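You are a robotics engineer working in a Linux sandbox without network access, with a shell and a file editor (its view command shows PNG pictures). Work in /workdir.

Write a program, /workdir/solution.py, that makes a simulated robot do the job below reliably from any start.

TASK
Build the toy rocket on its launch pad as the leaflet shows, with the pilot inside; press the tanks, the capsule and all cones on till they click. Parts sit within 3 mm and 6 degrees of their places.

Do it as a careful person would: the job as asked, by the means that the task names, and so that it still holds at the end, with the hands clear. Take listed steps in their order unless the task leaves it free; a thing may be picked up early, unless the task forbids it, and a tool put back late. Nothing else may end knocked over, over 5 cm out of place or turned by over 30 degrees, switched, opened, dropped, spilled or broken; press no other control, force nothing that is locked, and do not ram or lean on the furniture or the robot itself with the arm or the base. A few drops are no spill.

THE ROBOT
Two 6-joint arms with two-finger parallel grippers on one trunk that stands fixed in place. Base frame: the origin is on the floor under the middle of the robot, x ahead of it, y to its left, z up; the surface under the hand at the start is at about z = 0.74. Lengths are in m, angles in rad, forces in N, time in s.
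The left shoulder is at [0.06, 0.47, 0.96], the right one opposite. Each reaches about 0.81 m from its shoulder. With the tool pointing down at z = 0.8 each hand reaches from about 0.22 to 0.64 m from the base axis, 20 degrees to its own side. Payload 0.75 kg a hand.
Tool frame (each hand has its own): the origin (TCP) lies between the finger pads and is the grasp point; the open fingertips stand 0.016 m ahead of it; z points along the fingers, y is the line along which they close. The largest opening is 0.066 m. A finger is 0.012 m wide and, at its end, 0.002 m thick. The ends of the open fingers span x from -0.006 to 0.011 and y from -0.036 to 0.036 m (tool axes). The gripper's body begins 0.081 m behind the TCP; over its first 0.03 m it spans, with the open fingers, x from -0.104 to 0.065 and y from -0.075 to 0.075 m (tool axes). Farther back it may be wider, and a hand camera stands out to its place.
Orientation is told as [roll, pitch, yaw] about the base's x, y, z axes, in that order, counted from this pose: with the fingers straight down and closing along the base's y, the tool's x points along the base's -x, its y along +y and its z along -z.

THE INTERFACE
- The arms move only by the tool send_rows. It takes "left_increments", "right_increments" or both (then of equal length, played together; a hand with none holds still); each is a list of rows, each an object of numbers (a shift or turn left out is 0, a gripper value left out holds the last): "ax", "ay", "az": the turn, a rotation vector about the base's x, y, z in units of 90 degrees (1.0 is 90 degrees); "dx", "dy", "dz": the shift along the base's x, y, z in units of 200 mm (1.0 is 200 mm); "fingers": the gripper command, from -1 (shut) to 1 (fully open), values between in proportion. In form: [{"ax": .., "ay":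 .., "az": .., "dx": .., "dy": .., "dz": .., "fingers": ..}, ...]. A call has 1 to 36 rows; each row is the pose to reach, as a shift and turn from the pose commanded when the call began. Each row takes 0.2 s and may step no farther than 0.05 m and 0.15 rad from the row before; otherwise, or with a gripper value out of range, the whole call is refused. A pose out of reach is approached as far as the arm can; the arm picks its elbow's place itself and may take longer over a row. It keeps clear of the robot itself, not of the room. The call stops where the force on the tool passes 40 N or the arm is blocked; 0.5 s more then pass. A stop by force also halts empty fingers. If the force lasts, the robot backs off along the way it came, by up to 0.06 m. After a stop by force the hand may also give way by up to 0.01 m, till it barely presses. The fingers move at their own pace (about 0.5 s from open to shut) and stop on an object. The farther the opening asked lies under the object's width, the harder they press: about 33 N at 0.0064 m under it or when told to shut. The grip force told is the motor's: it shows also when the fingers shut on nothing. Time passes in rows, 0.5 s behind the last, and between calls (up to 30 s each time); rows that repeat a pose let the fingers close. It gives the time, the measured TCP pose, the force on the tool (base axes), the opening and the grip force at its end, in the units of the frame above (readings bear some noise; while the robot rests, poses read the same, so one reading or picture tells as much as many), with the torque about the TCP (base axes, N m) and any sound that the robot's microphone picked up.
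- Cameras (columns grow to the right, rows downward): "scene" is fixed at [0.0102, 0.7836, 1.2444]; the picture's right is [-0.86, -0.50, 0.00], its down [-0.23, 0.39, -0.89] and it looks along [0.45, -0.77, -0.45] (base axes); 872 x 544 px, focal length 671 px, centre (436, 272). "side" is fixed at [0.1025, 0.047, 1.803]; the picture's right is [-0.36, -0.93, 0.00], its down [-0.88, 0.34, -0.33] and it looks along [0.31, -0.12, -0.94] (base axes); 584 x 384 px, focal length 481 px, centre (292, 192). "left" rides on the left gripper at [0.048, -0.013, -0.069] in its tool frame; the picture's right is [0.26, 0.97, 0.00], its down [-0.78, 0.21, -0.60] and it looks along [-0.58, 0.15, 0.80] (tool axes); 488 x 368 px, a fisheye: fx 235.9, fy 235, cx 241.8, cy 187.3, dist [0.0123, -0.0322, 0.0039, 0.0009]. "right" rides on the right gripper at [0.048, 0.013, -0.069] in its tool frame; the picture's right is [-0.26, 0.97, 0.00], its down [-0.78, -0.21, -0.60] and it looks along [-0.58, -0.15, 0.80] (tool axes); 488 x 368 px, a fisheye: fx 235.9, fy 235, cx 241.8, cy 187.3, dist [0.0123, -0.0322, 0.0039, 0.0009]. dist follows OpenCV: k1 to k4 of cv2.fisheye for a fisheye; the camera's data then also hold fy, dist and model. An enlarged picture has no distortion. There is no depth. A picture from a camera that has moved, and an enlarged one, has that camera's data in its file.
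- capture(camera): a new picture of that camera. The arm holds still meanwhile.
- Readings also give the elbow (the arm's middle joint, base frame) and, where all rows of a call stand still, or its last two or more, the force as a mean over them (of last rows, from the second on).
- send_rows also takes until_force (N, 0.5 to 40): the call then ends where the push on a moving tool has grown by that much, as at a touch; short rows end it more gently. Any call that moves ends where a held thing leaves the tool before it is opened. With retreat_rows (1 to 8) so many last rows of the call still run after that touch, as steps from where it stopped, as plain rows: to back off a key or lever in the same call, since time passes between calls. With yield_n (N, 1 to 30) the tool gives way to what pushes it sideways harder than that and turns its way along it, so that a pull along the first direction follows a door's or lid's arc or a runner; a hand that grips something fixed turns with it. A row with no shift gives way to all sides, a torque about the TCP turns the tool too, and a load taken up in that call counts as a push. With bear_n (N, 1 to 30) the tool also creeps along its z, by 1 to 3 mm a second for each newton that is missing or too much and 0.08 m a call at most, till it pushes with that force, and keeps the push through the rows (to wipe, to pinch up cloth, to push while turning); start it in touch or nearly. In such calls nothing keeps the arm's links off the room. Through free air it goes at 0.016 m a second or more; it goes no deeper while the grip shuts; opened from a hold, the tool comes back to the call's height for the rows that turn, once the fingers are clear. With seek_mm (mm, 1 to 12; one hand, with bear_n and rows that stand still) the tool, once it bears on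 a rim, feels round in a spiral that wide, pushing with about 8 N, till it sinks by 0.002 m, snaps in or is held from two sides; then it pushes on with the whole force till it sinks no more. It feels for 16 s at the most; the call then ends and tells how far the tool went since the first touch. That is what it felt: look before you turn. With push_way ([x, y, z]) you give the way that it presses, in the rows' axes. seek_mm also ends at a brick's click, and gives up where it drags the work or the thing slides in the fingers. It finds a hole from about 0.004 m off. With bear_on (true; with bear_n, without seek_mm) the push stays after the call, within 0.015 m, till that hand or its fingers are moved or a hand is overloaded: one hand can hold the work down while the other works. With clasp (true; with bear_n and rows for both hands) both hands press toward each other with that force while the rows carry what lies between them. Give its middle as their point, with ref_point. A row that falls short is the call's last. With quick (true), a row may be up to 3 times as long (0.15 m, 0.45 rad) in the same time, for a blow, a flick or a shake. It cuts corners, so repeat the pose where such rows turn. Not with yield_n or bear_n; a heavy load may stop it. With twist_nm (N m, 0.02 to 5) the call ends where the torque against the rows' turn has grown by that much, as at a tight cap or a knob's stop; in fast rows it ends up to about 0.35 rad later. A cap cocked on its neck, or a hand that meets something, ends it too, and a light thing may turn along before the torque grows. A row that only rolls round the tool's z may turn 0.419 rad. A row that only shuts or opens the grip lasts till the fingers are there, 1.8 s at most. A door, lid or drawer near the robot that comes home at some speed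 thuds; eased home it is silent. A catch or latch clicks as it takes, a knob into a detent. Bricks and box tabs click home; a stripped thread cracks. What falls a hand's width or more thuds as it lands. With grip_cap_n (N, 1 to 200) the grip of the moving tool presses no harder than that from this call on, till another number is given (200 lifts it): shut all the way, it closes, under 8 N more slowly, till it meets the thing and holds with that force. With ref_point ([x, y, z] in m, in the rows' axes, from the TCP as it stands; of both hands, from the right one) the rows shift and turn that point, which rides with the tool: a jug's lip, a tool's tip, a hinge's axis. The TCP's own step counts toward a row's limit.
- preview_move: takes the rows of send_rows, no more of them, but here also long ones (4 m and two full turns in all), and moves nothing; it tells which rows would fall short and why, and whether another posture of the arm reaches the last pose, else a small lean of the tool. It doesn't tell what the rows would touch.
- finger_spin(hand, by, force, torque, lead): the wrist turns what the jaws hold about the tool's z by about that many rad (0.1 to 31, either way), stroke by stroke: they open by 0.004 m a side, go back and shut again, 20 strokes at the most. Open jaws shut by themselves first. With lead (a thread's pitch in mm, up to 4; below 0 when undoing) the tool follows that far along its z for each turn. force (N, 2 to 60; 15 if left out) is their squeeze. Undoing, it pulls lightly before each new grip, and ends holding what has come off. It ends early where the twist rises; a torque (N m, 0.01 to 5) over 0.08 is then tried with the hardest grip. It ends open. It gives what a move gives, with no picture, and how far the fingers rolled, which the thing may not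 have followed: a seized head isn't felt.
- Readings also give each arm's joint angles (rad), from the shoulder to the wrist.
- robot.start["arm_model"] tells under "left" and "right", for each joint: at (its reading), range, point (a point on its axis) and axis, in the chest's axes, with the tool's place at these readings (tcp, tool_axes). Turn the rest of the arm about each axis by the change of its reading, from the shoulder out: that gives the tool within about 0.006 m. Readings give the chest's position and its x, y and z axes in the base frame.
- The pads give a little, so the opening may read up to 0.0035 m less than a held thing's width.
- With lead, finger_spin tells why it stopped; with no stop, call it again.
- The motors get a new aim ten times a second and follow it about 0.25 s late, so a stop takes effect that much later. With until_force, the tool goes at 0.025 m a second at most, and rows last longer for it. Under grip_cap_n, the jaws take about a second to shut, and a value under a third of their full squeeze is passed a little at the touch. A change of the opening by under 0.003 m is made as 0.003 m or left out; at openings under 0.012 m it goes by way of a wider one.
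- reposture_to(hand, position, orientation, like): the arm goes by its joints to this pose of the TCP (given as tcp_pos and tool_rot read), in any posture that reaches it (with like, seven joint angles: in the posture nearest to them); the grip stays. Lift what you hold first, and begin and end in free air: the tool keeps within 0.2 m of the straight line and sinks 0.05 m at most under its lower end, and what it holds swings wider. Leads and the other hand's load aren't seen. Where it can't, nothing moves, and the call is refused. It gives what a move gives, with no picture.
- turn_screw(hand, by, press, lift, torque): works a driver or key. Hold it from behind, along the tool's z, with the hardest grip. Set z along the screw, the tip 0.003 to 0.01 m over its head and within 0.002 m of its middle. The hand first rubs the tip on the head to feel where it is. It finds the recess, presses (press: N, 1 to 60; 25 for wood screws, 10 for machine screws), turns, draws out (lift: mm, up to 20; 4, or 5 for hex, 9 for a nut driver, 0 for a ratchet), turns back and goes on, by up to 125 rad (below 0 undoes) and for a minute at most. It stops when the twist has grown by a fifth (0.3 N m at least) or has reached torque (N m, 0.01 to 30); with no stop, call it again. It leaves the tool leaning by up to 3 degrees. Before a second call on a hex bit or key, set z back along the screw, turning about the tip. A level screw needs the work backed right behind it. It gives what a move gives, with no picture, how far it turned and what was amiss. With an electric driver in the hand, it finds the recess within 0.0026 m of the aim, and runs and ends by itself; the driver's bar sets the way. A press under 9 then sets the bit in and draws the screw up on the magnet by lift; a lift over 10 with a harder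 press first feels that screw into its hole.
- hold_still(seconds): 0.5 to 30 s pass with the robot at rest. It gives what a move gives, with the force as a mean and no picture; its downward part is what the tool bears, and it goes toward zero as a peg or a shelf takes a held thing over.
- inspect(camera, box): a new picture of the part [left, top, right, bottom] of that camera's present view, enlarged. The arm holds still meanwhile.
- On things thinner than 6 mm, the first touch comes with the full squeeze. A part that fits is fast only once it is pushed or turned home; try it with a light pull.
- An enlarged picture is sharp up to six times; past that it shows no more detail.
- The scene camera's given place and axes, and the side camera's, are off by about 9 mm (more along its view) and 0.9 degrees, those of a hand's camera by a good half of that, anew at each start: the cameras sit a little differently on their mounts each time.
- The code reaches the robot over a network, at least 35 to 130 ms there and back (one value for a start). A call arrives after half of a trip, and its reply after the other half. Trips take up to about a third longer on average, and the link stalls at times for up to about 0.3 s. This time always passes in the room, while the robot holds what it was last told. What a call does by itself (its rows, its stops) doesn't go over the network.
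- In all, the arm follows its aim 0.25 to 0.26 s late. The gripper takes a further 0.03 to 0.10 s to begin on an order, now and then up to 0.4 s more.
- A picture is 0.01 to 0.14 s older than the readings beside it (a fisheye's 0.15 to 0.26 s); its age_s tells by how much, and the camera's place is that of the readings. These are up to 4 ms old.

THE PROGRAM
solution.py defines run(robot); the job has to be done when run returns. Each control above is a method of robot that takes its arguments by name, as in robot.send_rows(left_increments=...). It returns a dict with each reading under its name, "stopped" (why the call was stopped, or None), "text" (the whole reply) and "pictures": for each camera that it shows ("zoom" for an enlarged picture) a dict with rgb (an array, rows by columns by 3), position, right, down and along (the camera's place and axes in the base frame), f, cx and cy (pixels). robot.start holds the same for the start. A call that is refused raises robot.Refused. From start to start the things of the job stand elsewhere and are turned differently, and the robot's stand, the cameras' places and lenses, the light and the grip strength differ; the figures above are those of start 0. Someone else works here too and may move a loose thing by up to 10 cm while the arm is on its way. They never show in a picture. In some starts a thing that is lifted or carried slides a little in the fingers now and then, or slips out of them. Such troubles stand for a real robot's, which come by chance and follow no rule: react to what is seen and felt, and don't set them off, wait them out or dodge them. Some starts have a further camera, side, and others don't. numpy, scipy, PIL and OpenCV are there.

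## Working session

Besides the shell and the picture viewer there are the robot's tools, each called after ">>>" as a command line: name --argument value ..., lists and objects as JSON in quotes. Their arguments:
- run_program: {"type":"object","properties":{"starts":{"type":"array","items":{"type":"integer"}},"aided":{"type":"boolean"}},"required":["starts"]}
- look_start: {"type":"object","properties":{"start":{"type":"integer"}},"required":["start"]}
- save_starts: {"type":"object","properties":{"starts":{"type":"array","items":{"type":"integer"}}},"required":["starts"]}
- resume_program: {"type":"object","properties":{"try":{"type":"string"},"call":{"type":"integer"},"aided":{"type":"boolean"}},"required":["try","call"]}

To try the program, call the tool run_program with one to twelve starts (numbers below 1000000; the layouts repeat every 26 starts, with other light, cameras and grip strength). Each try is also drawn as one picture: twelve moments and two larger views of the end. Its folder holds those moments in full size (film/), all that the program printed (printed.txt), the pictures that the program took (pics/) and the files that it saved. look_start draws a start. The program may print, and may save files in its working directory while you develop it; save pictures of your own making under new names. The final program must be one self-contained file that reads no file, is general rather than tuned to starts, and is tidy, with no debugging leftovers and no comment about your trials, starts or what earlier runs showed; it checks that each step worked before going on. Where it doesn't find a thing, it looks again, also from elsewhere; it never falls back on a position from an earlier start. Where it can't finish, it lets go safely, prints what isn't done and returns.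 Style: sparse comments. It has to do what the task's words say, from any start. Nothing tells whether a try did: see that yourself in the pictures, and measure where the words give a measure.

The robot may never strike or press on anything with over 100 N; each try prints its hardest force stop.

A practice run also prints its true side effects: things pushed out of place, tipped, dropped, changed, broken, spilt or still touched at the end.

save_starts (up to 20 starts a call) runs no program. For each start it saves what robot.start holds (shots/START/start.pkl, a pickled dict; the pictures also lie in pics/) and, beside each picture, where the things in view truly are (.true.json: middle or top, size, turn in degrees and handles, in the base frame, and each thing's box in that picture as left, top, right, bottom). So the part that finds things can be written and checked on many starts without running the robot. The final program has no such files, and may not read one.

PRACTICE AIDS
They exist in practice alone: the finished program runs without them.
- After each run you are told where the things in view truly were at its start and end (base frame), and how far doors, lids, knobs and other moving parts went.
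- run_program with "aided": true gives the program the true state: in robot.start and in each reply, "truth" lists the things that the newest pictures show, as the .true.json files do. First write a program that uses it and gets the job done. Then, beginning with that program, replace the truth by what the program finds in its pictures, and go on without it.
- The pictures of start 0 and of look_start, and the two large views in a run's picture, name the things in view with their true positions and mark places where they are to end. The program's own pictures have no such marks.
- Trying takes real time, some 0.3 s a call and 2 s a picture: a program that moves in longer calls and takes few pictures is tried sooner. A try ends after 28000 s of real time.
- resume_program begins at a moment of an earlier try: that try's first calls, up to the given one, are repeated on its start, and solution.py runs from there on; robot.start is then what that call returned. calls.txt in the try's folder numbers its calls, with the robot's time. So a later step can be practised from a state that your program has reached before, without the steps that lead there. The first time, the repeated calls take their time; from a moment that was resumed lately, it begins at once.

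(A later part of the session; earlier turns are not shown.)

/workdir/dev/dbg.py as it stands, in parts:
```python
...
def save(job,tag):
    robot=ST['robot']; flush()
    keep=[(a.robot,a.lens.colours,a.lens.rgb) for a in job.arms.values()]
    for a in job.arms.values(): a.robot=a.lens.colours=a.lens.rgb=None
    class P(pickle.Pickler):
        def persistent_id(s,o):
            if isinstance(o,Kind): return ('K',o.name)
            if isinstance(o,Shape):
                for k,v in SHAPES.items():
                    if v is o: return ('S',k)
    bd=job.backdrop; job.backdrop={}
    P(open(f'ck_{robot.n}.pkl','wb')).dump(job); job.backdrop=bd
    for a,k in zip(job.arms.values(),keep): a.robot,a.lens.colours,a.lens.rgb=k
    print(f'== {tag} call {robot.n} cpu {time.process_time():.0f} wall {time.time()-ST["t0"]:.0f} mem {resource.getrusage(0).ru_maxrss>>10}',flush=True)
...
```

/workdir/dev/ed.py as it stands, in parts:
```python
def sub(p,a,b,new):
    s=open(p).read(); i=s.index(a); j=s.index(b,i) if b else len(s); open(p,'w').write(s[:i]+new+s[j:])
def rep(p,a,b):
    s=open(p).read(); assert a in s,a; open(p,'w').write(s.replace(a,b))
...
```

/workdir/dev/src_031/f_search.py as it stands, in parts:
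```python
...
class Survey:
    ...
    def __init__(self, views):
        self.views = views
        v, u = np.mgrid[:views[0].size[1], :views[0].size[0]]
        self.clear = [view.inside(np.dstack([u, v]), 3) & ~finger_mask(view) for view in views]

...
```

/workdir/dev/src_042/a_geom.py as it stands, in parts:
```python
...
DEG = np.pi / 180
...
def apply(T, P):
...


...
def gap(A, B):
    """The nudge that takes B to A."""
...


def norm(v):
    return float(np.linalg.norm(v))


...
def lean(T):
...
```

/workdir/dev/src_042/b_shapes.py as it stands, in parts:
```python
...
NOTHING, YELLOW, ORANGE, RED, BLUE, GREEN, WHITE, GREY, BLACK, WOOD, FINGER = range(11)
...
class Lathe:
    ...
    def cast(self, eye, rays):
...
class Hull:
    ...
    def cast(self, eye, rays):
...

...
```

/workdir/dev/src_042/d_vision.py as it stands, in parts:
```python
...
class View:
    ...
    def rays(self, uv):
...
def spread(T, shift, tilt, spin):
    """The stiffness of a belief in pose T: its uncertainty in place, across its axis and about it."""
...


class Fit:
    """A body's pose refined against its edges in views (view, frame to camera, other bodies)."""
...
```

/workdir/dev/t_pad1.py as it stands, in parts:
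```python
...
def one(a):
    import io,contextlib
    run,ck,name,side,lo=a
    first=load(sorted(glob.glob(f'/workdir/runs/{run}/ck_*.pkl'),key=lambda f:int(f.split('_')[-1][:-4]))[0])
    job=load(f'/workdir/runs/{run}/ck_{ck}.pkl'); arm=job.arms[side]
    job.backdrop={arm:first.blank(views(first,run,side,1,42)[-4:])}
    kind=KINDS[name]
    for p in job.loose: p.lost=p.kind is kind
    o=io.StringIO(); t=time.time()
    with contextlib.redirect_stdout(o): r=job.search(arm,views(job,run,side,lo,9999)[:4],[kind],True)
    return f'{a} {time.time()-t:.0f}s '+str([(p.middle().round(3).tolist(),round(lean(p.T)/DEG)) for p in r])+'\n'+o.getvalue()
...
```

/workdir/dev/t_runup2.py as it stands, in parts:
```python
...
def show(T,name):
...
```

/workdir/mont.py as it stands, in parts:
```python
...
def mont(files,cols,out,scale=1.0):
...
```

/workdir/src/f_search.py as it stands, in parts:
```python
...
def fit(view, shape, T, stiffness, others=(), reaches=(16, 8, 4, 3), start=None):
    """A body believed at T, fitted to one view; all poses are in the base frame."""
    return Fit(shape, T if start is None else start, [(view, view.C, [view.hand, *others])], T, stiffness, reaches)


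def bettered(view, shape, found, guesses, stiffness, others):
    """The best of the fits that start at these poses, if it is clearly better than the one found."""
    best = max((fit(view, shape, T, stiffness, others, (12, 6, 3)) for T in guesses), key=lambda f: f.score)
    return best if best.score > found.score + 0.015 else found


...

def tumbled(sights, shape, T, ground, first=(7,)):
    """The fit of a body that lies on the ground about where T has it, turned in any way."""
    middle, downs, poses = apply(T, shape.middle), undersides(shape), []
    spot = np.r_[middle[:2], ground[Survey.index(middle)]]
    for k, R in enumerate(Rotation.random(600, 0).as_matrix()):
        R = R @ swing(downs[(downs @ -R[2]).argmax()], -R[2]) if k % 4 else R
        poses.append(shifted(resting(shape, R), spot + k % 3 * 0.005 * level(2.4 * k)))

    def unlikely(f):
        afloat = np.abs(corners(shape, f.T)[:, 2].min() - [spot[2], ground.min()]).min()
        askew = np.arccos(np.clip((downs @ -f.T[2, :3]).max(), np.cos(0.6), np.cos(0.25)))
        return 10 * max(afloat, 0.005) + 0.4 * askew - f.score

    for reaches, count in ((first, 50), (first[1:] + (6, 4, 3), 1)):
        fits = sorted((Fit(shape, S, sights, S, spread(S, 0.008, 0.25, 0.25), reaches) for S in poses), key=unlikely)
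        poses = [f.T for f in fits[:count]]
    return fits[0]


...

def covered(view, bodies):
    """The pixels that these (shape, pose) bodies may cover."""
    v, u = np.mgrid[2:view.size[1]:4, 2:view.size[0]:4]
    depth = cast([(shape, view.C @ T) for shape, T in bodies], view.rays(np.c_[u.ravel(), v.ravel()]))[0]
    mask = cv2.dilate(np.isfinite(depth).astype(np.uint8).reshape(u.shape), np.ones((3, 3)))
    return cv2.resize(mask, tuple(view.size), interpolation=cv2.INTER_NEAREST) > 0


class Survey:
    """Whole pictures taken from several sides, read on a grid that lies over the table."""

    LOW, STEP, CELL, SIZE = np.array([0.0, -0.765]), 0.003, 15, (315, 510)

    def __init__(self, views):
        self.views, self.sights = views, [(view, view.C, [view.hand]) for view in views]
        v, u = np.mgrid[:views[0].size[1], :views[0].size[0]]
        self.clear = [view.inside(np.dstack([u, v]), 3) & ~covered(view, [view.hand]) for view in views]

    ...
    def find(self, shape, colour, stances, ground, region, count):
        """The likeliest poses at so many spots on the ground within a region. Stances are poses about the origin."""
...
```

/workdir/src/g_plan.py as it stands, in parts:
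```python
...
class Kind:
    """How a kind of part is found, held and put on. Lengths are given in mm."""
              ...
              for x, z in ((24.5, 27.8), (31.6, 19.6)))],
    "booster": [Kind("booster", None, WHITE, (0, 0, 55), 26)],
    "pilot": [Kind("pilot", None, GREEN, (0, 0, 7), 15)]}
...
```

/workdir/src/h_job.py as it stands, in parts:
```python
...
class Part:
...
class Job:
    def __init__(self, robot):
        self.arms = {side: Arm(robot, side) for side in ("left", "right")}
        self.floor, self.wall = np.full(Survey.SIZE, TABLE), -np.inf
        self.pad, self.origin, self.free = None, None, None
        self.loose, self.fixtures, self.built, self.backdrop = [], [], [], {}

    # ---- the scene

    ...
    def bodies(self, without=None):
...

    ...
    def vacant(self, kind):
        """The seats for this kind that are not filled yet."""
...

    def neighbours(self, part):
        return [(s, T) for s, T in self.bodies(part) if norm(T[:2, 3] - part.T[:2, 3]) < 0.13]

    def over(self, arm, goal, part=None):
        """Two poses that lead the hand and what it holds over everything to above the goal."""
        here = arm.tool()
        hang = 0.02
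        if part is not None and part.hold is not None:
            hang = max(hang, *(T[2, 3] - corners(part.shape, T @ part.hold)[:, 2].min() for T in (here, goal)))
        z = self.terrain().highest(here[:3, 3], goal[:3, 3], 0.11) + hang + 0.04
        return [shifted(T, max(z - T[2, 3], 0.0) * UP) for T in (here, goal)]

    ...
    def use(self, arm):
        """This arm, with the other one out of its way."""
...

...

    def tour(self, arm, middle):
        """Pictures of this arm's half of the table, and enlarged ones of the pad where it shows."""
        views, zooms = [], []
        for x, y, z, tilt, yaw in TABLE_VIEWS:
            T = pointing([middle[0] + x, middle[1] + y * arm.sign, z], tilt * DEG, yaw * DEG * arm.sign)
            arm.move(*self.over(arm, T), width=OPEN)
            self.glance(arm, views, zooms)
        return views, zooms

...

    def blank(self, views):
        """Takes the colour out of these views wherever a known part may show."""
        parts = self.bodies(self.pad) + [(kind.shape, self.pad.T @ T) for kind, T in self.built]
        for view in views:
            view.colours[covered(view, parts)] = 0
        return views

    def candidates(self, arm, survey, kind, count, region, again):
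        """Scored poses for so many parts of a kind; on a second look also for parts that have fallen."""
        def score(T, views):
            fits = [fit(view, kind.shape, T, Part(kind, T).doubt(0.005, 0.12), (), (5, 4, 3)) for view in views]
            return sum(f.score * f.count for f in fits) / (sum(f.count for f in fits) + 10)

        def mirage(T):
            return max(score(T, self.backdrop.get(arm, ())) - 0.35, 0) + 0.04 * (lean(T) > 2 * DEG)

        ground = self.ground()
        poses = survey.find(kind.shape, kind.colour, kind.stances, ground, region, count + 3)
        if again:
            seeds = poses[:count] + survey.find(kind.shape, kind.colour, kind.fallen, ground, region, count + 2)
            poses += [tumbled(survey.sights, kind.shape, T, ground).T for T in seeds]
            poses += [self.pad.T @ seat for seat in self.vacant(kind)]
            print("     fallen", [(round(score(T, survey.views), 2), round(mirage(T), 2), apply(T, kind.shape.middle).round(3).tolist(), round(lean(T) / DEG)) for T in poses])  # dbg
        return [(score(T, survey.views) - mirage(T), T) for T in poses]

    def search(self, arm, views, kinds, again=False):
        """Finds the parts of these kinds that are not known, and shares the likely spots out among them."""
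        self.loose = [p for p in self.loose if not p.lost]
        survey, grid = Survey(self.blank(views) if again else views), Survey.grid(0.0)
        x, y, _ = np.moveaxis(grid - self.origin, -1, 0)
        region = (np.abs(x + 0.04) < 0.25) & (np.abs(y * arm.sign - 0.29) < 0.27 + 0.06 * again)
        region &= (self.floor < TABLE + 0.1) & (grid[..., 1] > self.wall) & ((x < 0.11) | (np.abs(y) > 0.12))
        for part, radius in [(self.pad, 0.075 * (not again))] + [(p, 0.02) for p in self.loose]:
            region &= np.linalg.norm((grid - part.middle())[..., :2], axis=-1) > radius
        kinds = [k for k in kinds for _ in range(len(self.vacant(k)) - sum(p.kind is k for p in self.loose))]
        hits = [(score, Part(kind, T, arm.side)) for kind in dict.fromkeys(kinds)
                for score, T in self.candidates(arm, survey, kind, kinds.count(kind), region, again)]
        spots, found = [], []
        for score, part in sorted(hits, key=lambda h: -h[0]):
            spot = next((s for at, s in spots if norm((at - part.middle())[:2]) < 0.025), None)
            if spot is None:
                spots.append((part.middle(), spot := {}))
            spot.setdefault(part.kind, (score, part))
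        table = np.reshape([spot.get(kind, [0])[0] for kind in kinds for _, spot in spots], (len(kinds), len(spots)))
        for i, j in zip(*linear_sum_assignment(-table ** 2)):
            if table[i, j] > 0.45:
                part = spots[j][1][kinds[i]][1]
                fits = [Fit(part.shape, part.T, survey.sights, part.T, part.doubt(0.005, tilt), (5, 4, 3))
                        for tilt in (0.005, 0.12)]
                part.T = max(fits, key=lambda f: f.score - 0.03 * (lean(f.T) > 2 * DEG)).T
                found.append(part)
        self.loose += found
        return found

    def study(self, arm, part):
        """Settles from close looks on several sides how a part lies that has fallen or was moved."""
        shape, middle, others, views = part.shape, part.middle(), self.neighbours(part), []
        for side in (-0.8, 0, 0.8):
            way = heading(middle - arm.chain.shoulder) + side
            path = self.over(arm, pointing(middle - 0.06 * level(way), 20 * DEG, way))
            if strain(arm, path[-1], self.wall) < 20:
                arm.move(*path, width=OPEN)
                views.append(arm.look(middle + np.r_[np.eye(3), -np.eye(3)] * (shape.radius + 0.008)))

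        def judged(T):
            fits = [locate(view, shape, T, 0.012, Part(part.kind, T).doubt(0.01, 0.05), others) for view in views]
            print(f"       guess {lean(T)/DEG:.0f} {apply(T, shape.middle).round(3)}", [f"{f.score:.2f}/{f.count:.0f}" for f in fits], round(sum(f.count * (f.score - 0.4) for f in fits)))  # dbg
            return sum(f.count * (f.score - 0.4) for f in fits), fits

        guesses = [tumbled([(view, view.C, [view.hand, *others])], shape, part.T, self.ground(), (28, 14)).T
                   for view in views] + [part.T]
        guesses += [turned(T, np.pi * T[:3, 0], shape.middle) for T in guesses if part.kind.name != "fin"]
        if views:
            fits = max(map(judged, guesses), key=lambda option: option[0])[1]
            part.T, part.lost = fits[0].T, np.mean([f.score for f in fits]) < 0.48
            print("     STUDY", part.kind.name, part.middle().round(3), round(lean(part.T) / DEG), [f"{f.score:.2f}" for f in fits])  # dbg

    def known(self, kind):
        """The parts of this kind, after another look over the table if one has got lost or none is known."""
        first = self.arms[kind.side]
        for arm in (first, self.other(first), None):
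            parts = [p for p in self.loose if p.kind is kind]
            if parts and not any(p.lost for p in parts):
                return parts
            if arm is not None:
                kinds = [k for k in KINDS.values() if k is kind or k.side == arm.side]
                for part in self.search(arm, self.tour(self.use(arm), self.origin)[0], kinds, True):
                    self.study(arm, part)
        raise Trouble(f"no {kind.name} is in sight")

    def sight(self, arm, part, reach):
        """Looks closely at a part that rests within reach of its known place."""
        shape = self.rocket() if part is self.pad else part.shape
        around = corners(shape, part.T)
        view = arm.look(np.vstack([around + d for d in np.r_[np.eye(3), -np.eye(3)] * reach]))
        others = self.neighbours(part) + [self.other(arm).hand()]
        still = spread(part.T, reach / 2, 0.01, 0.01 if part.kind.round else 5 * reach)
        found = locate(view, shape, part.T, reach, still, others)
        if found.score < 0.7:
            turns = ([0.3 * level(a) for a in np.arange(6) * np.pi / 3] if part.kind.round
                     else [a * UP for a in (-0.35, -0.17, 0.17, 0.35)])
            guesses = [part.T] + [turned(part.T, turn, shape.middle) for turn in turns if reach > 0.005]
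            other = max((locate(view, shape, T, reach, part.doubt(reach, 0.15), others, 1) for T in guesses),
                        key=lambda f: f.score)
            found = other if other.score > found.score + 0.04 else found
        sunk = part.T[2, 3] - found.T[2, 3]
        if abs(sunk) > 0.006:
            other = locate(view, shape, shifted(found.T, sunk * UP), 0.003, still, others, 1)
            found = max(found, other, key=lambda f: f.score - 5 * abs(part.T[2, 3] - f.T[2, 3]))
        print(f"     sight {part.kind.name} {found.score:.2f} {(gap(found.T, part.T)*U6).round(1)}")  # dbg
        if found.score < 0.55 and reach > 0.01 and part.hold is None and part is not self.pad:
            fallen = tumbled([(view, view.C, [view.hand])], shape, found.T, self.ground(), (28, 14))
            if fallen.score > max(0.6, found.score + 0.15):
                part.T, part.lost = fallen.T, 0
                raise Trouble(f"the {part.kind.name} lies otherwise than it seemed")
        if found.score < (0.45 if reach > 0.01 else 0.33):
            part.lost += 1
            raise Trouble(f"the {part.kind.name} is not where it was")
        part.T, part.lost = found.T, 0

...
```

```bash
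cd /workdir; cp dev/solution_037.py solution.py; for s in 1 5 6 11; do echo "=== $s"; sed -n '/DROPPED/,$p' runs/043_start$s/log.txt | grep -v "^ *File\|\^\^\|miss \|^    [a-z]" | cut -c1-330 | head -42; done
```

```text
=== 1
DROPPED ['bell', 0.745827736969247, 0] 20 [0.4319, -0.0076, 0.8732]
Trouble: the left arm let go for practice.
     fallen [(0.33, 0.0, [0.333, 0.264, 0.755], 0), (0.33, 0.0, [0.723, 0.429, 0.755], 0), (0.38, 0.0, [0.315, 0.243, 0.755], 0), (0.4, 0.04, [0.696, 0.648, 0.755], 0), (0.54, 0.2, [0.335, 0.252, 0.766], 90), (0.48, 0.17, [0.718, 0.438, 0.759], 111), (0.45, 0.17, [0.343, 0.26, 0.763], 89), (0.49, 0.15, [0.325, 0.241, 0.76], 90),
     fallen [(0.41, 0.08, [0.762, -0.114, 0.755], 0), (0.44, 0.03, [0.357, -0.582, 0.755], 0), (0.41, 0.0, [0.363, -0.561, 0.755], 0), (0.39, 0.06, [0.378, -0.585, 0.755], 0), (0.49, 0.18, [0.757, -0.116, 0.758], 101), (0.63, 0.28, [0.752, -0.104, 0.757], 97), (0.51, 0.26, [0.364, -0.583, 0.76], 105), (0.58, 0.23, [0.827, -0.404
Trouble: no bell is in sight.
     fallen [(0.26, 0.0, [0.333, 0.27, 0.755], 0), (0.41, 0.0, [0.318, 0.246, 0.755], 0), (0.35, 0.0, [0.723, 0.429, 0.755], 0), (0.33, 0.0, [0.534, 0.168, 0.755], 0), (0.41, 0.05, [0.336, 0.262, 0.763], 106), (0.47, 0.2, [0.342, 0.259, 0.763], 90), (0.55, 0.23, [0.72, 0.446, 0.76], 94), (0.53, 0.21, [0.324, 0.24, 0.764], 91), (
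     fallen [(0.43, 0.07, [0.765, -0.111, 0.755], 0), (0.41, 0.01, [0.354, -0.579, 0.755], 0), (0.39, 0.0, [0.363, -0.546, 0.755], 0), (0.36, 0.06, [0.378, -0.585, 0.755], 0), (0.55, 0.26, [0.762, -0.105, 0.759], 95), (0.6, 0.28, [0.748, -0.105, 0.767], 97), (0.52, 0.15, [0.37, -0.584, 0.761], 91), (0.53, 0.09, [0.372, -0.577, 0
Trouble: no bell is in sight.
     fallen [(0.31, 0.0, [0.333, 0.264, 0.755], 0), (0.33, 0.0, [0.723, 0.429, 0.755], 0), (0.41, 0.0, [0.315, 0.243, 0.755], 0), (0.33, 0.0, [0.531, 0.165, 0.755], 0), (0.36, 0.04, [0.331, 0.254, 0.768], 113), (0.46, 0.19, [0.345, 0.263, 0.761], 90), (0.52, 0.23, [0.72, 0.446, 0.757], 94), (0.54, 0.2, [0.32, 0.236, 0.768], 91),
     fallen [(0.39, 0.07, [0.759, -0.111, 0.755], 0), (0.36, 0.02, [0.354, -0.582, 0.755], 0), (0.43, 0.03, [0.378, -0.582, 0.755], 0), (0.37, 0.0, [0.363, -0.561, 0.755], 0), (0.59, 0.28, [0.757, -0.104, 0.753], 96), (0.55, 0.28, [0.75, -0.105, 0.761], 96), (0.54, 0.17, [0.372, -0.578, 0.768], 90), (0.18, 0.04, [0.334, -0.224, 
Trouble: no bell is in sight.
     fallen [(0.3, 0.0, [0.333, 0.264, 0.755], 0), (0.4, 0.0, [0.315, 0.243, 0.755], 0), (0.34, 0.0, [0.72, 0.429, 0.755], 0), (0.33, 0.0, [0.534, 0.168, 0.755], 0), (0.37, 0.04, [0.326, 0.253, 0.765], 111), (0.44, 0.19, [0.342, 0.259, 0.762], 90), (0.52, 0.2, [0.719, 0.44, 0.761], 91), (0.51, 0.15, [0.328, 0.243, 0.762], 90), (
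     fallen [(0.41, 0.07, [0.762, -0.111, 0.755], 0), (0.37, 0.02, [0.354, -0.582, 0.755], 0), (0.39, 0.01, [0.363, -0.549, 0.755], 0), (0.38, 0.05, [0.378, -0.579, 0.755], 0), (0.62, 0.26, [0.752, -0.104, 0.758], 97), (0.61, 0.26, [0.753, -0.105, 0.757], 96), (0.0, 0.04, [0.329, -0.219, 0.759], 93), (0.53, 0.21, [0.369, -0.583,
Trouble: no bell is in sight.
     fallen [(0.31, 0.0, [0.33, 0.267, 0.755], 0), (0.4, 0.0, [0.315, 0.246, 0.755], 0), (0.33, 0.0, [0.726, 0.429, 0.755], 0), (0.36, 0.0, [0.546, 0.165, 0.755], 0), (0.52, 0.17, [0.338, 0.255, 0.761], 90), (0.52, 0.2, [0.718, 0.44, 0.759], 91), (0.47, 0.04, [0.343, 0.26, 0.761], 90), (0.58, 0.21, [0.327, 0.243, 0.764], 89), (0
     fallen [(0.42, 0.07, [0.762, -0.111, 0.755], 0), (0.41, 0.02, [0.357, -0.579, 0.755], 0), (0.39, 0.01, [0.363, -0.549, 0.755], 0), (0.41, 0.03, [0.378, -0.582, 0.755], 0), (0.61, 0.26, [0.755, -0.104, 0.755], 95), (0.62, 0.26, [0.752, -0.104, 0.758], 96), (0.54, 0.2, [0.372, -0.577, 0.769], 91), (0.18, 0.04, [0.334, -0.224,
Trouble: no bell is in sight.
     fallen [(0.34, 0.0, [0.333, 0.264, 0.755], 0), (0.34, 0.0, [0.723, 0.429, 0.755], 0), (0.41, 0.0, [0.315, 0.243, 0.755], 0), (0.33, 0.0, [0.534, 0.168, 0.755], 0), (0.58, 0.2, [0.334, 0.25, 0.768], 90), (0.46, 0.21, [0.344, 0.261, 0.763], 90), (0.55, 0.23, [0.719, 0.445, 0.758], 94), (0.48, 0.17, [0.328, 0.244, 0.761], 90),
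     fallen [(0.4, 0.07, [0.762, -0.111, 0.755], 0), (0.37, 0.0, [0.354, -0.585, 0.755], 0), (0.41, 0.05, [0.375, -0.585, 0.755], 0), (0.38, 0.01, [0.366, -0.564, 0.755], 0), (0.59, 0.25, [0.753, -0.104, 0.757], 96), (0.55, 0.27, [0.751, -0.105, 0.759], 96), (0.55, 0.28, [0.367, -0.588, 0.759], 95), (0.21, 0.04, [0.338, -0.228, 
Trouble: no bell is in sight.
     fallen [(0.34, 0.0, [0.333, 0.264, 0.755], 0), (0.36, 0.0, [0.726, 0.429, 0.755], 0), (0.32, 0.0, [0.546, 0.165, 0.755], 0), (0.41, 0.0, [0.315, 0.243, 0.755], 0), (0.57, 0.2, [0.333, 0.249, 0.766], 90), (0.5, 0.19, [0.34, 0.257, 0.758], 89), (0.5, 0.16, [0.707, 0.424, 0.77], 90), (0.59, 0.18, [0.322, 0.238, 0.769], 91), (0
     fallen [(0.35, 0.02, [0.357, -0.579, 0.755], 0), (0.37, 0.07, [0.765, -0.111, 0.755], 0), (0.39, 0.0, [0.363, -0.558, 0.755], 0), (0.43, 0.06, [0.378, -0.585, 0.755], 0), (0.56, 0.19, [0.37, -0.582, 0.763], 91), (0.22, 0.04, [0.335, -0.223, 0.759], 106), (0.57, 0.26, [0.753, -0.105, 0.757], 96), (0.53, 0.26, [0.364, -0.583,
Trouble: no bell is in sight.
Traceback (most recent call last):
vis.Trouble: no bell is in sight

=== 5
DROPPED ['bell', 0.5393414652881736, 0] 16 [0.4639, 0.121, 0.9304]
Trouble: the left arm let go for practice.
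     fallen [(0.59, 0.0, [0.498, 0.198, 0.755], 0), (0.41, 0.0, [0.333, 0.291, 0.755], 0), (0.32, 0.0, [0.72, 0.489, 0.755], 0), (0.36, 0.0, [0.477, 0.201, 0.755], 0), (0.71, 0.04, [0.495, 0.198, 0.749], 179), (0.71, 0.04, [0.495, 0.198, 0.749], 180), (0.54, 0.17, [0.346, 0.29, 0.763], 94), (0.56, 0.14, [0.717, 0.502, 0.753], 96
       guess 180 [0.494 0.196 0.751] ['0.63/410', '0.64/398', '0.62/398'] 280
       guess 178 [0.495 0.197 0.748] ['0.63/411', '0.64/396', '0.62/401'] 279
       guess 178 [0.495 0.199 0.75 ] ['0.63/412', '0.64/398', '0.62/398'] 278
       guess 179 [0.495 0.198 0.749] ['0.63/412', '0.64/396', '0.62/401'] 283
       guess 0 [0.494 0.196 0.751] ['0.37/375', '0.37/380', '0.33/385'] -51
       guess 2 [0.495 0.197 0.748] ['0.36/383', '0.35/385', '0.33/378'] -62
       guess 2 [0.495 0.199 0.75 ] ['0.37/378', '0.36/380', '0.32/376'] -58
       guess 1 [0.495 0.198 0.749] ['0.37/377', '0.35/372', '0.32/382'] -59
     STUDY bell [0.494 0.196 0.75 ] 178 ['0.63', '0.64', '0.62']
     spare 5.8 0.034 usual 487.5 [[0.578, 0.816, 0.007, 0.494], [0.816, -0.577, -0.036, 0.196], [-0.026, 0.026, -0.999, 0.76]]
     sight bell 0.84 [-0.2  1.8 -0.   0.9 -0.   0. ]
     sight bell 0.76 [-0.3 -0.6  0.   0.4  0.2 -0. ]
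     sight bell 0.75 [-0.1  0.2  0.2  0.  -0.   0. ]
     sight bell 0.72 [ 0.2 -0.2  0.4  0.   0.   0. ]
     sunk [-0.6 -0.6 -2.2]
     sight bell 0.71 [ 0.   0.1 -0.3  0.1 -0.   0. ]
     sight bell 0.71 [-0.1 -0.   0.  -0.1 -0.   0. ]
     sight bell 0.70 [ 0.3  0.   0.1  0.   0.1 -0. ]
     sight bell 0.71 [ 0.1  0.  -0.2  0.  -0.   0. ]
     width 39.5 of 34
Trouble: the fingers did not close on the bell.
     spare 4.8 0.034 usual 485.9 [[0.578, 0.816, 0.003, 0.494], [0.816, -0.578, -0.013, 0.197], [-0.009, 0.01, -1.0, 0.76]]
     sight bell 0.84 [-1.8  0.7 -0.1 -0.2 -0.  -0. ]
     sight bell 0.82 [ 0.1  0.  -0.6  0.1  0.1 -0. ]
     sight bell 0.79 [ 0.3  0.1  0.9  0.1 -0.2  0. ]
     sunk [-0.1 -1.2 -2.5]
     sight bell 0.79 [-0.3 -0.1 -0.3  0.   0.3 -0. ]
     sight bell 0.80 [ 0.2  0.2  0.2  0.   0.  -0. ]
     sight bell 0.79 [-0.2 -0.   0.  -0.  -0.  -0. ]
     sight bell 0.79 [ 0.  -0.1 -0.3 -0.1 -0.  -0. ]
     width 39.8 of 34
Trouble: the fingers did not close on the bell.
     spare 7.4 0.034 usual 487.3 [[0.578, 0.816, 0.002, 0.492], [0.816, -0.578, -0.015, 0.198], [-0.011, 0.01, -1.0, 0.76]]
     sight bell 0.67 [-2.4 -0.1 -0.5 -0.7 -0.7  0. ]
     sight bell 0.75 [-0.2  0.6  0.2  0.6  0.7 -0. ]
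     sight bell 0.74 [-0.3  0.1  0.2  0.1  0.  -0. ]
     sight bell 0.70 [ 0.5  0.3 -0.1 -0.   0.   0. ]
     sunk [-0.6 -0.  -2.9]
     sight bell 0.71 [-0.3 -0.   0.3  0.  -0.   0. ]
=== 6
DROPPED ['bell', 0.3864819928080587, 0] 10 [0.4734, 0.1528, 0.9132]
Trouble: the left arm let go for practice.
     fallen [(0.55, 0.0, [0.513, 0.243, 0.755], 0), (0.33, 0.0, [0.282, 0.222, 0.755], 0), (0.29, 0.0, [0.675, 0.384, 0.755], 0), (0.34, 0.0, [0.516, 0.264, 0.755], 0), (0.75, 0.04, [0.506, 0.244, 0.76], 166), (0.76, 0.04, [0.507, 0.244, 0.76], 166), (0.56, 0.27, [0.268, 0.19, 0.772], 91), (0.28, 0.22, [0.294, 0.22, 0.758], 92),
       guess 166 [0.506 0.244 0.761] ['0.52/390', '0.57/352', '0.58/421'] 178
       guess 166 [0.506 0.245 0.761] ['0.52/389', '0.57/352', '0.58/423'] 184
       guess 166 [0.506 0.245 0.762] ['0.52/389', '0.57/352', '0.58/422'] 181
       guess 166 [0.507 0.244 0.76 ] ['0.52/390', '0.57/352', '0.58/423'] 181
       guess 14 [0.506 0.244 0.761] ['0.24/333', '0.27/310', '0.26/397'] -149
       guess 14 [0.506 0.245 0.761] ['0.24/333', '0.29/309', '0.25/397'] -149
       guess 14 [0.506 0.245 0.762] ['0.27/341', '0.28/328', '0.26/399'] -139
       guess 14 [0.507 0.244 0.76 ] ['0.24/332', '0.29/337', '0.25/396'] -148
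     STUDY bell [0.507 0.243 0.76 ] 167 ['0.52', '0.57', '0.58']
     spare 1.1 0.034 usual 397.5 [[-0.212, 0.977, -0.035, 0.507], [0.95, 0.214, 0.229, 0.24], [0.231, 0.015, -0.973, 0.769]]
     sight bell 0.66 [ 0.1  0.7  0.6 -0.5 -0.   0. ]
     sight bell 0.55 [-0.3  0.3  0.  -0.1 -0.1 -0. ]
     sight bell 0.53 [ 0.1 -0.   0.2  0.1  0.3  0.1]
     sunk [ 0.1 -0.3  0.1]
     width 38.0 of 34
Trouble: the fingers did not close on the bell.
     spare 3.0 0.034 usual 399.9 [[-0.212, 0.976, -0.039, 0.507], [0.952, 0.216, 0.219, 0.241], [0.222, 0.009, -0.975, 0.77]]
     sight bell 0.70 [-2.9  0.2 -0.  -0.5 -1.3 -0.3]
     sight bell 0.58 [-0.4 -0.9 -0.2  0.6 -0.2 -0.1]
     sight bell 0.54 [ 0.1 -0.1  0.  -0.1 -0.1 -0. ]
     sight bell 0.50 [ 0.1  0.2  0.3  0.2  0.  -0. ]
     sunk [ 0.4 -1.5 -0.1]
     width 38.3 of 34
Trouble: the fingers did not close on the bell.
     spare 4.9 0.034 usual 404.4 [[-0.212, 0.977, -0.011, 0.504], [0.952, 0.209, 0.223, 0.241], [0.221, 0.037, -0.975, 0.77]]
     sight bell 0.71 [ 0.   0.8 -0.2 -0.1 -0.2 -0. ]
     sight bell 0.63 [-0.3 -0.2  0.3  1.5 -0.2 -0.1]
     sight bell 0.60 [ 0.3  0.1  0.1  0.1 -0.  -0. ]
     sunk [ 0.4 -0.4 -0.4]
     width 38.0 of 34
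Trouble: the fingers did not close on the bell.
     spare 7.1 0.034 usual 398.2 [[-0.212, 0.977, -0.004, 0.504], [0.947, 0.206, 0.248, 0.241], [0.243, 0.049, -0.969, 0.771]]
     sight bell 0.68 [ 0.8  0.3 -0.5 -0.3  0.4  0.1]
     sight bell 0.62 [0.1 0.1 0.3 0.2 0.2 0. ]
     sight bell 0.60 [ 0.3 -0.2  0.3  0.1  0.1  0. ]
     sunk [ 2.  -1.7 -0.8]
     sight bell 0.60 [-0.2  0.2  0.1  0.  -0.  -0. ]
     width 38.6 of 34
Trouble: the fingers did not close on the bell.
=== 11
DROPPED ['bell', 0.5299349821127775, 0] 18 [0.4059, 0.0438, 1.0111]
Trouble: the left arm let go for practice.
     fallen [(0.6, 0.0, [0.423, 0.081, 0.755], 0), (0.38, 0.0, [0.402, 0.072, 0.755], 0), (0.23, 0.0, [0.297, -0.048, 0.755], 0), (0.3, 0.0, [0.573, 0.339, 0.755], 0), (0.59, 0.0, [0.42, 0.083, 0.758], 1), (0.59, 0.04, [0.42, 0.083, 0.759], 3), (0.65, 0.24, [0.377, 0.579, 0.762], 109), (0.6, 0.25, [0.566, 0.354, 0.757], 101), (0
       guess 2 [0.427 0.078 0.753] ['0.74/319', '0.69/363', '0.72/352'] 324
       guess 0 [0.426 0.083 0.755] ['0.74/322', '0.69/362', '0.72/353'] 325
       guess 0 [0.424 0.084 0.755] ['0.74/321', '0.69/362', '0.72/352'] 325
       guess 1 [0.42  0.083 0.758] ['0.73/319', '0.69/360', '0.72/352'] 321
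       guess 178 [0.427 0.078 0.753] ['0.33/331', '0.34/395', '0.31/367'] -82
       guess 180 [0.426 0.083 0.755] ['0.32/332', '0.32/397', '0.32/372'] -86
       guess 180 [0.424 0.084 0.755] ['0.32/345', '0.33/394', '0.33/378'] -82
       guess 179 [0.42  0.083 0.758] ['0.32/338', '0.32/393', '0.32/384'] -89
     STUDY bell [0.427 0.08  0.755] 1 ['0.74', '0.69', '0.72']
     sight bell 0.75 [-0.8  1.4 -1.   0.3 -0.1  0. ]
     sight bell 0.66 [-0.1  0.3  0.4  0.7  0.3  0. ]
     width 33.3 of 34
       0.72 0.64 [ 1.8 -4.4 55.4  0.3 -0.4  0.4] [-0.7  1.2  1.8]
       0.73 0.62 [-0.2 -0.4 46.2 -0.4  0.6 -0.2] [ 2.5 -0.4  3.3]
     enter
       0.72 0.64 [ 0.2 -0.5 32.7 -0.3 -0.  -0. ] [1.1 0.  2.5]
     down
       0.63 0.65 [ 0.6  0.1  1.5 -0.3 -0.1 -0.2] [ 1.5 -1.   2.3]
     check [ 0.2  0.2 -0.3  0.  -0.  -0. ] 0.67 0.67
== bell call 97 cpu 114 wall 633 mem 257
     sight tail 0.75 [ 3.4 -3.7  1.2 -0.5  1.2 -0.1]
     sight tail 0.73 [-0.1  0.1 -0.2  0.   0.   0.1]
     sight tail 0.73 [-0.1 -0.1  0.1 -0.  -0.  -0. ]
     sight tail 0.68 [-0.4  0.   0.1 -0.   0.  -0. ]
     sunk [ 1.1 -0.6 -0.5]
     width 51.0 of 52
DROPPED ['tail', 0.31003025513177584, 0] 8 [0.3437, 0.1139, 0.8665]
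Trouble: the left arm let go for practice.
     fallen [(0.2, 0.0, [0.282, -0.048, 0.772], 0), (0.25, 0.0, [0.183, -0.081, 0.772], 0), (0.2, 0.0, [0.291, -0.069, 0.772], 0), (0.36, 0.0, [0.564, 0.321, 0.772], 0), (0.35, 0.04, [0.279, -0.043, 0.766], 89), (0.38, 0.04, [0.29, -0.069, 0.766], 94), (0.42, 0.1, [0.179, -0.074, 0.773], 89), (0.35, 0.04, [0.298, -0.063, 0.766],
     fallen [(0.26, 0.0, [0.282, -0.009, 0.772], 0), (0.29, 0.0, [0.429, -0.564, 0.772], 0), (0.37, 0.03, [0.234, -0.621, 0.772], 0), (0.36, 0.03, [0.234, -0.6, 0.772], 0), (0.45, 0.1, [0.284, 0.001, 0.767], 91), (0.49, 0.09, [0.219, -0.667, 0.766], 87), (0.49, 0.17, [0.284, 0.0, 0.767], 90), (0.4, 0.15, [0.235, -0.607, 0.775], 
Trouble: no tail is in sight.
     fallen [(0.25, 0.0, [0.282, -0.051, 0.772], 0), (0.27, 0.0, [0.183, -0.081, 0.772], 0), (0.26, 0.0, [0.291, -0.072, 0.772], 0), (0.36, 0.0, [0.348, 0.183, 0.772], 0), (0.36, 0.04, [0.29, -0.059, 0.767], 101), (0.36, 0.04, [0.29, -0.059, 0.767], 101), (0.32, 0.04, [0.294, -0.07, 0.77], 101), (0.47, 0.17, [0.18, -0.103, 0.773
     fallen [(0.37, 0.03, [0.234, -0.627, 0.772], 0), (0.36, 0.02, [0.234, -0.606, 0.772], 0), (0.26, 0.0, [0.282, -0.006, 0.772], 0), (0.28, 0.0, [0.435, -0.564, 0.772], 0), (0.5, 0.15, [0.235, -0.621, 0.775], 84), (0.51, 0.09, [0.219, -0.664, 0.771], 88), (0.49, 0.15, [0.236, -0.626, 0.769], 84), (0.48, 0.16, [0.285, 0.003, 0.
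Trouble: no tail is in sight.
     fallen [(0.2, 0.0, [0.285, -0.054, 0.772], 0), (0.22, 0.0, [0.294, -0.075, 0.772], 0), (0.33, 0.0, [0.345, 0.18, 0.772], 0), (0.26, 0.0, [0.183, -0.081, 0.772], 0), (0.37, 0.04, [0.29, -0.058, 0.765], 102), (0.39, 0.04, [0.291, -0.059, 0.764], 102), (0.34, 0.04, [0.295, -0.077, 0.764], 93), (0.44, 0.04, [0.538, 0.286, 0.771
     fallen [(0.35, 0.04, [0.234, -0.63, 0.772], 0), (0.26, 0.0, [0.282, -0.006, 0.772], 0), (0.36, 0.0, [0.234, -0.603, 0.772], 0), (0.28, 0.0, [0.435, -0.564, 0.772], 0), (0.46, 0.14, [0.237, -0.635, 0.767], 85), (0.48, 0.09, [0.219, -0.667, 0.767], 87), (0.48, 0.17, [0.283, -0.0, 0.767], 92), (0.46, 0.18, [0.236, -0.609, 0.77
Trouble: no tail is in sight.
     fallen [(0.22, 0.0, [0.282, -0.048, 0.772], 0), (0.2, 0.0, [0.294, -0.069, 0.772], 0), (0.35, 0.0, [0.357, 0.189, 0.772], 0), (0.23, 0.0, [0.237, 0.282, 0.772], 0), (0.37, 0.04, [0.287, -0.05, 0.763], 102), (0.37, 0.04, [0.287, -0.05, 0.763], 102), (0.43, 0.04, [0.556, 0.316, 0.767], 86), (0.37, 0.04, [0.296, -0.078, 0.761]
     fallen [(0.26, 0.0, [0.282, -0.006, 0.772], 0), (0.36, 0.03, [0.234, -0.633, 0.772], 0), (0.28, 0.0, [0.432, -0.564, 0.772], 0), (0.27, 0.0, [0.234, -0.519, 0.772], 0), (0.51, 0.15, [0.293, 0.014, 0.773], 90), (0.45, 0.07, [0.219, -0.663, 0.77], 89), (0.44, 0.14, [0.236, -0.628, 0.774], 85), (0.4, 0.04, [0.235, -0.518, 0.76
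```

```bash
cd /workdir; for s in 1 11; do ls runs/043_start$s/pics | grep left.png | tr '\n' ' '; echo; done; python - <<'E'
import glob,os
from mont import mont
fs=[]
for s in (1,11):
    f=sorted(glob.glob(f'runs/043_start{s}/pics/*_left.png'),key=lambda f:int(os.path.basename(f).split('_')[0]))
    fs+=f[-4:]
mont(fs,4,'v/a.png',0.8)
E
```

```text
000_left.png 005_left.png 006_left.png 009_left.png 013_left.png 016_left.png 020_left.png 072_left.png 076_left.png 079_left.png 082_left.png 101_left.png 104_left.png 108_left.png 110_left.png 129_left.png 132_left.png 135_left.png 138_left.png 156_left.png 159_left.png 162_left.png 164_left.png 182_left.png 185_left.png 188_left.png 190_left.png 208_left.png 211_left.png 214_left.png 216_left.png 234_left.png 237_left.png 240_left.png 242_left.png 
000_left.png 005_left.png 006_left.png 009_left.png 013_left.png 016_left.png 021_left.png 072_left.png 076_left.png 079_left.png 083_left.png 140_left.png 142_left.png 145_left.png 147_left.png 162_left.png 164_left.png 166_left.png 169_left.png 184_left.png 186_left.png 188_left.png 190_left.png 205_left.png 207_left.png 209_left.png 211_left.png 226_left.png 228_left.png 230_left.png 232_left.png 247_left.png 249_left.png 251_left.png 253_left.png 268_left.png 270_left.png 272_left.png 274_left.png 
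```

View /workdir/v/a.png

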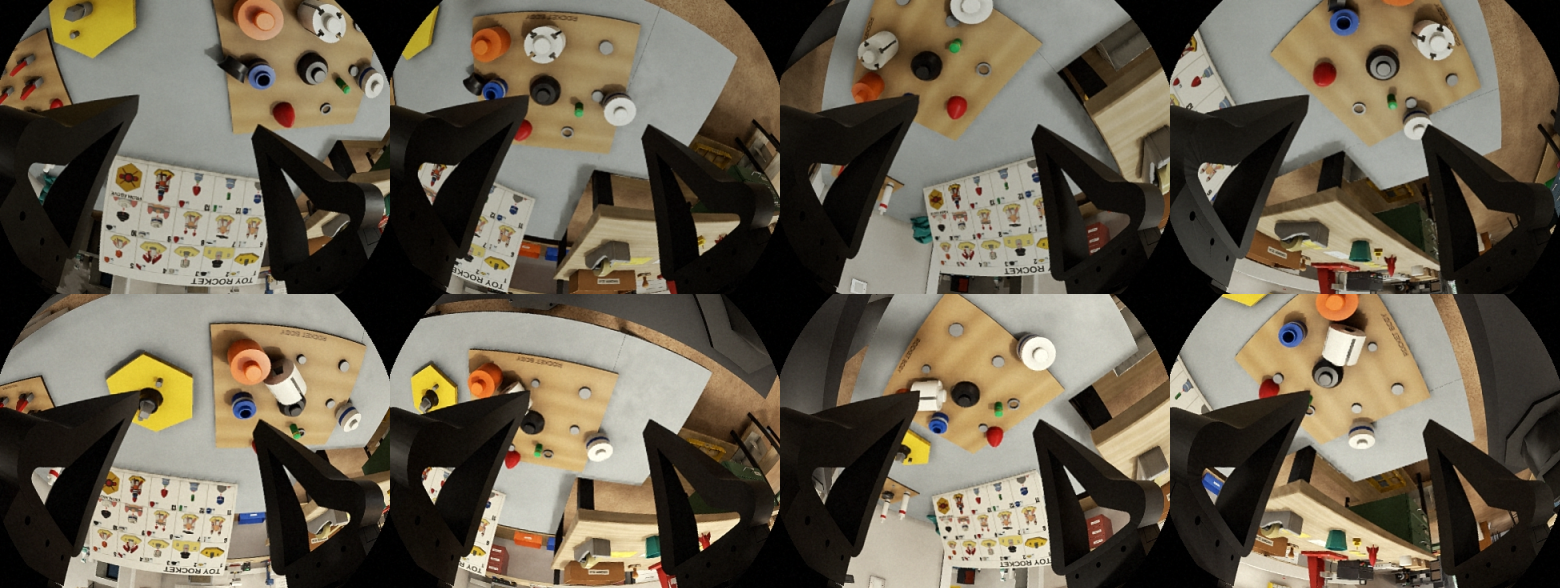

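```bash
cd /workdir/dev; cat > /tmp/x.py <<'E'
from ed import *
sub(F,'def covered(view, bodies):','class Survey:','''def covered(view, bodies):
    """For each colour of these (shape, pose) bodies, the pixels where it may show."""
    v, u = np.mgrid[2:view.size[1]:4, 2:view.size[0]:4]
    colours = cast([(shape, view.C @ T) for shape, T in bodies], view.rays(np.c_[u.ravel(), v.ravel()]))[1]
    masks = np.uint8(colours.reshape(*u.shape, 1) == np.arange(view.colours.shape[2]))
    return cv2.resize(cv2.dilate(masks, np.ones((3, 3))), tuple(view.size), interpolation=cv2.INTER_NEAREST) > 0


''')
rep(F,"~covered(view, [view.hand]) for view in views]","~covered(view, [view.hand])[..., FINGER] for view in views]")
rep(F,'''        self.views, self.sights = views, [(view, view.C, [view.hand]) for view in views]
''','''        self.views = views
''')
rep(F,'''def bettered(''','''def sights(views, others=()):
    """Views as Fit takes them, each with the hand and the other bodies that may hide what is fitted."""
    return [(view, view.C, [view.hand, *others]) for view in views]


def bettered(''')
rep(F,"[(view, view.C, [view.hand, *others])], T, stiffness, reaches)","sights([view], others), T, stiffness, reaches)")
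rep(F,"def tumbled(sights, shape,","def tumbled(views, others, shape,")
rep(F,"        fits = sorted((Fit(shape, S, sights, S, spread(S, 0.008, 0.25, 0.25), reaches) for S in poses), key=unlikely)\n",
"        fits = [Fit(shape, S, sights(views, others), S, spread(S, 0.008, 0.25, 0.25), reaches) for S in poses]\n        fits.sort(key=unlikely)\n")
sub(J,"    def neighbours(self, part):","    def over(self",'''    def near(self, T, without=None):
        return [(shape, S) for shape, S in self.bodies(without) if norm(gap(S, T)[:2]) < 0.13]

''')
sub(J,"    def blank(self, views):","    def search(self",'''    def blank(self, views):
        """Takes their own colours out of these views wherever the known things may show."""
        for view in views:
            view.colours[..., 1:][covered(view, self.bodies())[..., 1:]] = 0
        return views

    def candidates(self, arm, survey, kind, count, region, again):
        """Scored poses for so many parts of a kind; on a second look also for parts that have fallen."""
        def score(T, views):
            doubt, others = Part(kind, T).doubt(0.005, 0.12), self.near(T) if again else ()
            fits = [fit(view, kind.shape, T, doubt, others, (5, 4, 3)) for view in views]
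            return sum(f.score * f.count for f in fits) / (sum(f.count for f in fits) + 10)

        def novelty(T):
            return score(T, survey.views) - max(score(T, self.backdrop.get(arm, ())) - 0.3, 0)

        ground = self.ground()
        poses = survey.find(kind.shape, kind.colour, kind.stances, ground, region, count + 3)
        if again:
            seeds = poses + survey.find(kind.shape, kind.colour, kind.fallen, ground, region, count + 9)
            seeds = sorted(seeds, key=novelty)[-count - 3:]
            poses += [tumbled(survey.views, self.near(T), kind.shape, T, ground).T for T in seeds]
            poses += [self.pad.T @ seat for seat in self.vacant(kind)]
            print("     fallen", [(round(score(T, survey.views), 2), round(novelty(T), 2), apply(T, kind.shape.middle).round(3).tolist(), round(lean(T) / DEG)) for T in sorted(poses, key=novelty)[:-5:-1]])  # dbg
        return [(novelty(T) - 0.04 * (lean(T) > 2 * DEG), T) for T in poses]

''')
rep(J,"Fit(part.shape, part.T, survey.sights, part.T,","Fit(part.shape, part.T, sights(views), part.T,")
rep(J,"self.neighbours(part), []","self.near(part.T, part), []")
rep(J,"self.neighbours(part) +","self.near(part.T, part) +")
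rep(J,'''        guesses = [tumbled([(view, view.C, [view.hand, *others])], shape, part.T, self.ground(), (28, 14)).T
                   for view in views] + [part.T]
''','''        guesses = [part.T] + [tumbled([view], others, shape, part.T, self.ground(), (28, 14)).T for view in views]
''')
rep(J,"tumbled([(view, view.C, [view.hand])], shape, found.T,","tumbled([view], others, shape, found.T,")
rep(J,'''    def tour(self, arm, middle):
''','''    def tour(self, arm, middle, veer=0.0):
''')
rep(J,"tilt * DEG, yaw * DEG * arm.sign)","tilt * DEG, yaw * DEG * arm.sign + veer)")
rep(J,'''                for part in self.search(arm, self.tour(self.use(arm), self.origin)[0], kinds, True):
''','''                views = self.tour(self.use(arm), self.origin, next(self.veers[arm]))[0]
                for part in self.search(arm, views, kinds, True):
''')
rep(J,'''        self.loose, self.fixtures, self.built, self.backdrop = [], [], [], {}
''','''        self.loose, self.fixtures, self.built, self.backdrop = [], [], [], {}
        self.veers = {arm: itertools.cycle((0.0, 0.3, -0.3)) for arm in self.arms.values()}
''')
rep(G,'''    "booster": [Kind("booster", None''','''    "bell": [Kind("bell", None, BLACK, (0, 0, 4), 43)],
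    "booster": [Kind("booster", None''')
rep('/workdir/dev/dbg.py',"bd=job.backdrop; job.backdrop={}","bd=job.backdrop,job.veers; job.backdrop=job.veers={}")
rep('/workdir/dev/dbg.py',"job.backdrop=bd","job.backdrop,job.veers=bd")
E
PYTHONPATH=. python /tmp/x.py; grep -n "NOTHING,\|FINGER" ../src/b_shapes.py ../src/a_geom.py | head; sed -i "s/for r in p.map(one,\[.*/for r in p.map(one,eval(sys.argv[1])): print(r)/; s/first,run,side,1,42/first,run,side,1,44/" t_pad1.py; ls ../runs/043_start1/ck* ../runs/043_start11/ck*; timeout 560 python t_pad1.py "[('043_start1',$(ls ../runs/043_start1 | grep ck_ | sed 's/[^0-9]//g' | sort -n | tail -1),'bell','left',70),('043_start11',97,'tail','left',135),('042_start20',77,'tail','left',90),('042_start43',79,'tail','left',185)]"
```

```text
../src/b_shapes.py:4:NOTHING, YELLOW, ORANGE, RED, BLUE, GREEN, WHITE, GREY, BLACK, WOOD, FINGER = range(11)
../runs/043_start1/ck_34.pkl
../runs/043_start1/ck_47.pkl
../runs/043_start11/ck_34.pkl
../runs/043_start11/ck_45.pkl
../runs/043_start11/ck_97.pkl
('043_start1', 47, 'bell', 'left', 70) 36s [([0.545, 0.175, 0.764], 108)]
     fallen [(0.67, 0.67, [0.545, 0.175, 0.764], 108), (0.64, 0.42, [0.59, 0.617, 0.768], 108), (0.38, 0.38, [0.543, 0.174, 0.755], 0), (0.59, 0.38, [0.593, 0.626, 0.761], 109)]

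('043_start11', 97, 'tail', 'left', 135) 81s [([0.354, 0.188, 0.773], 78)]
     fallen [(0.63, 0.63, [0.354, 0.188, 0.774], 78), (0.63, 0.63, [0.354, 0.188, 0.774], 78), (0.5, 0.5, [0.359, 0.191, 0.774], 99), (0.41, 0.41, [0.354, 0.186, 0.772], 0)]

('042_start20', 77, 'tail', 'left', 90) 65s [([0.387, 0.025, 0.781], 0)]
     fallen [(0.49, 0.49, [0.387, 0.024, 0.784], 0), (0.49, 0.49, [0.387, 0.025, 0.771], 180), (0.49, 0.49, [0.387, 0.025, 0.771], 180), (0.33, 0.33, [0.615, 0.569, 0.774], 153)]

('042_start43', 79, 'tail', 'left', 185) 78s []
     fallen [(0.6, 0.33, [0.642, 0.249, 0.77], 78), (0.61, 0.33, [0.642, 0.25, 0.77], 78), (0.4, 0.32, [0.451, 0.079, 0.764], 100), (0.46, 0.3, [0.623, 0.209, 0.771], 104)]
```

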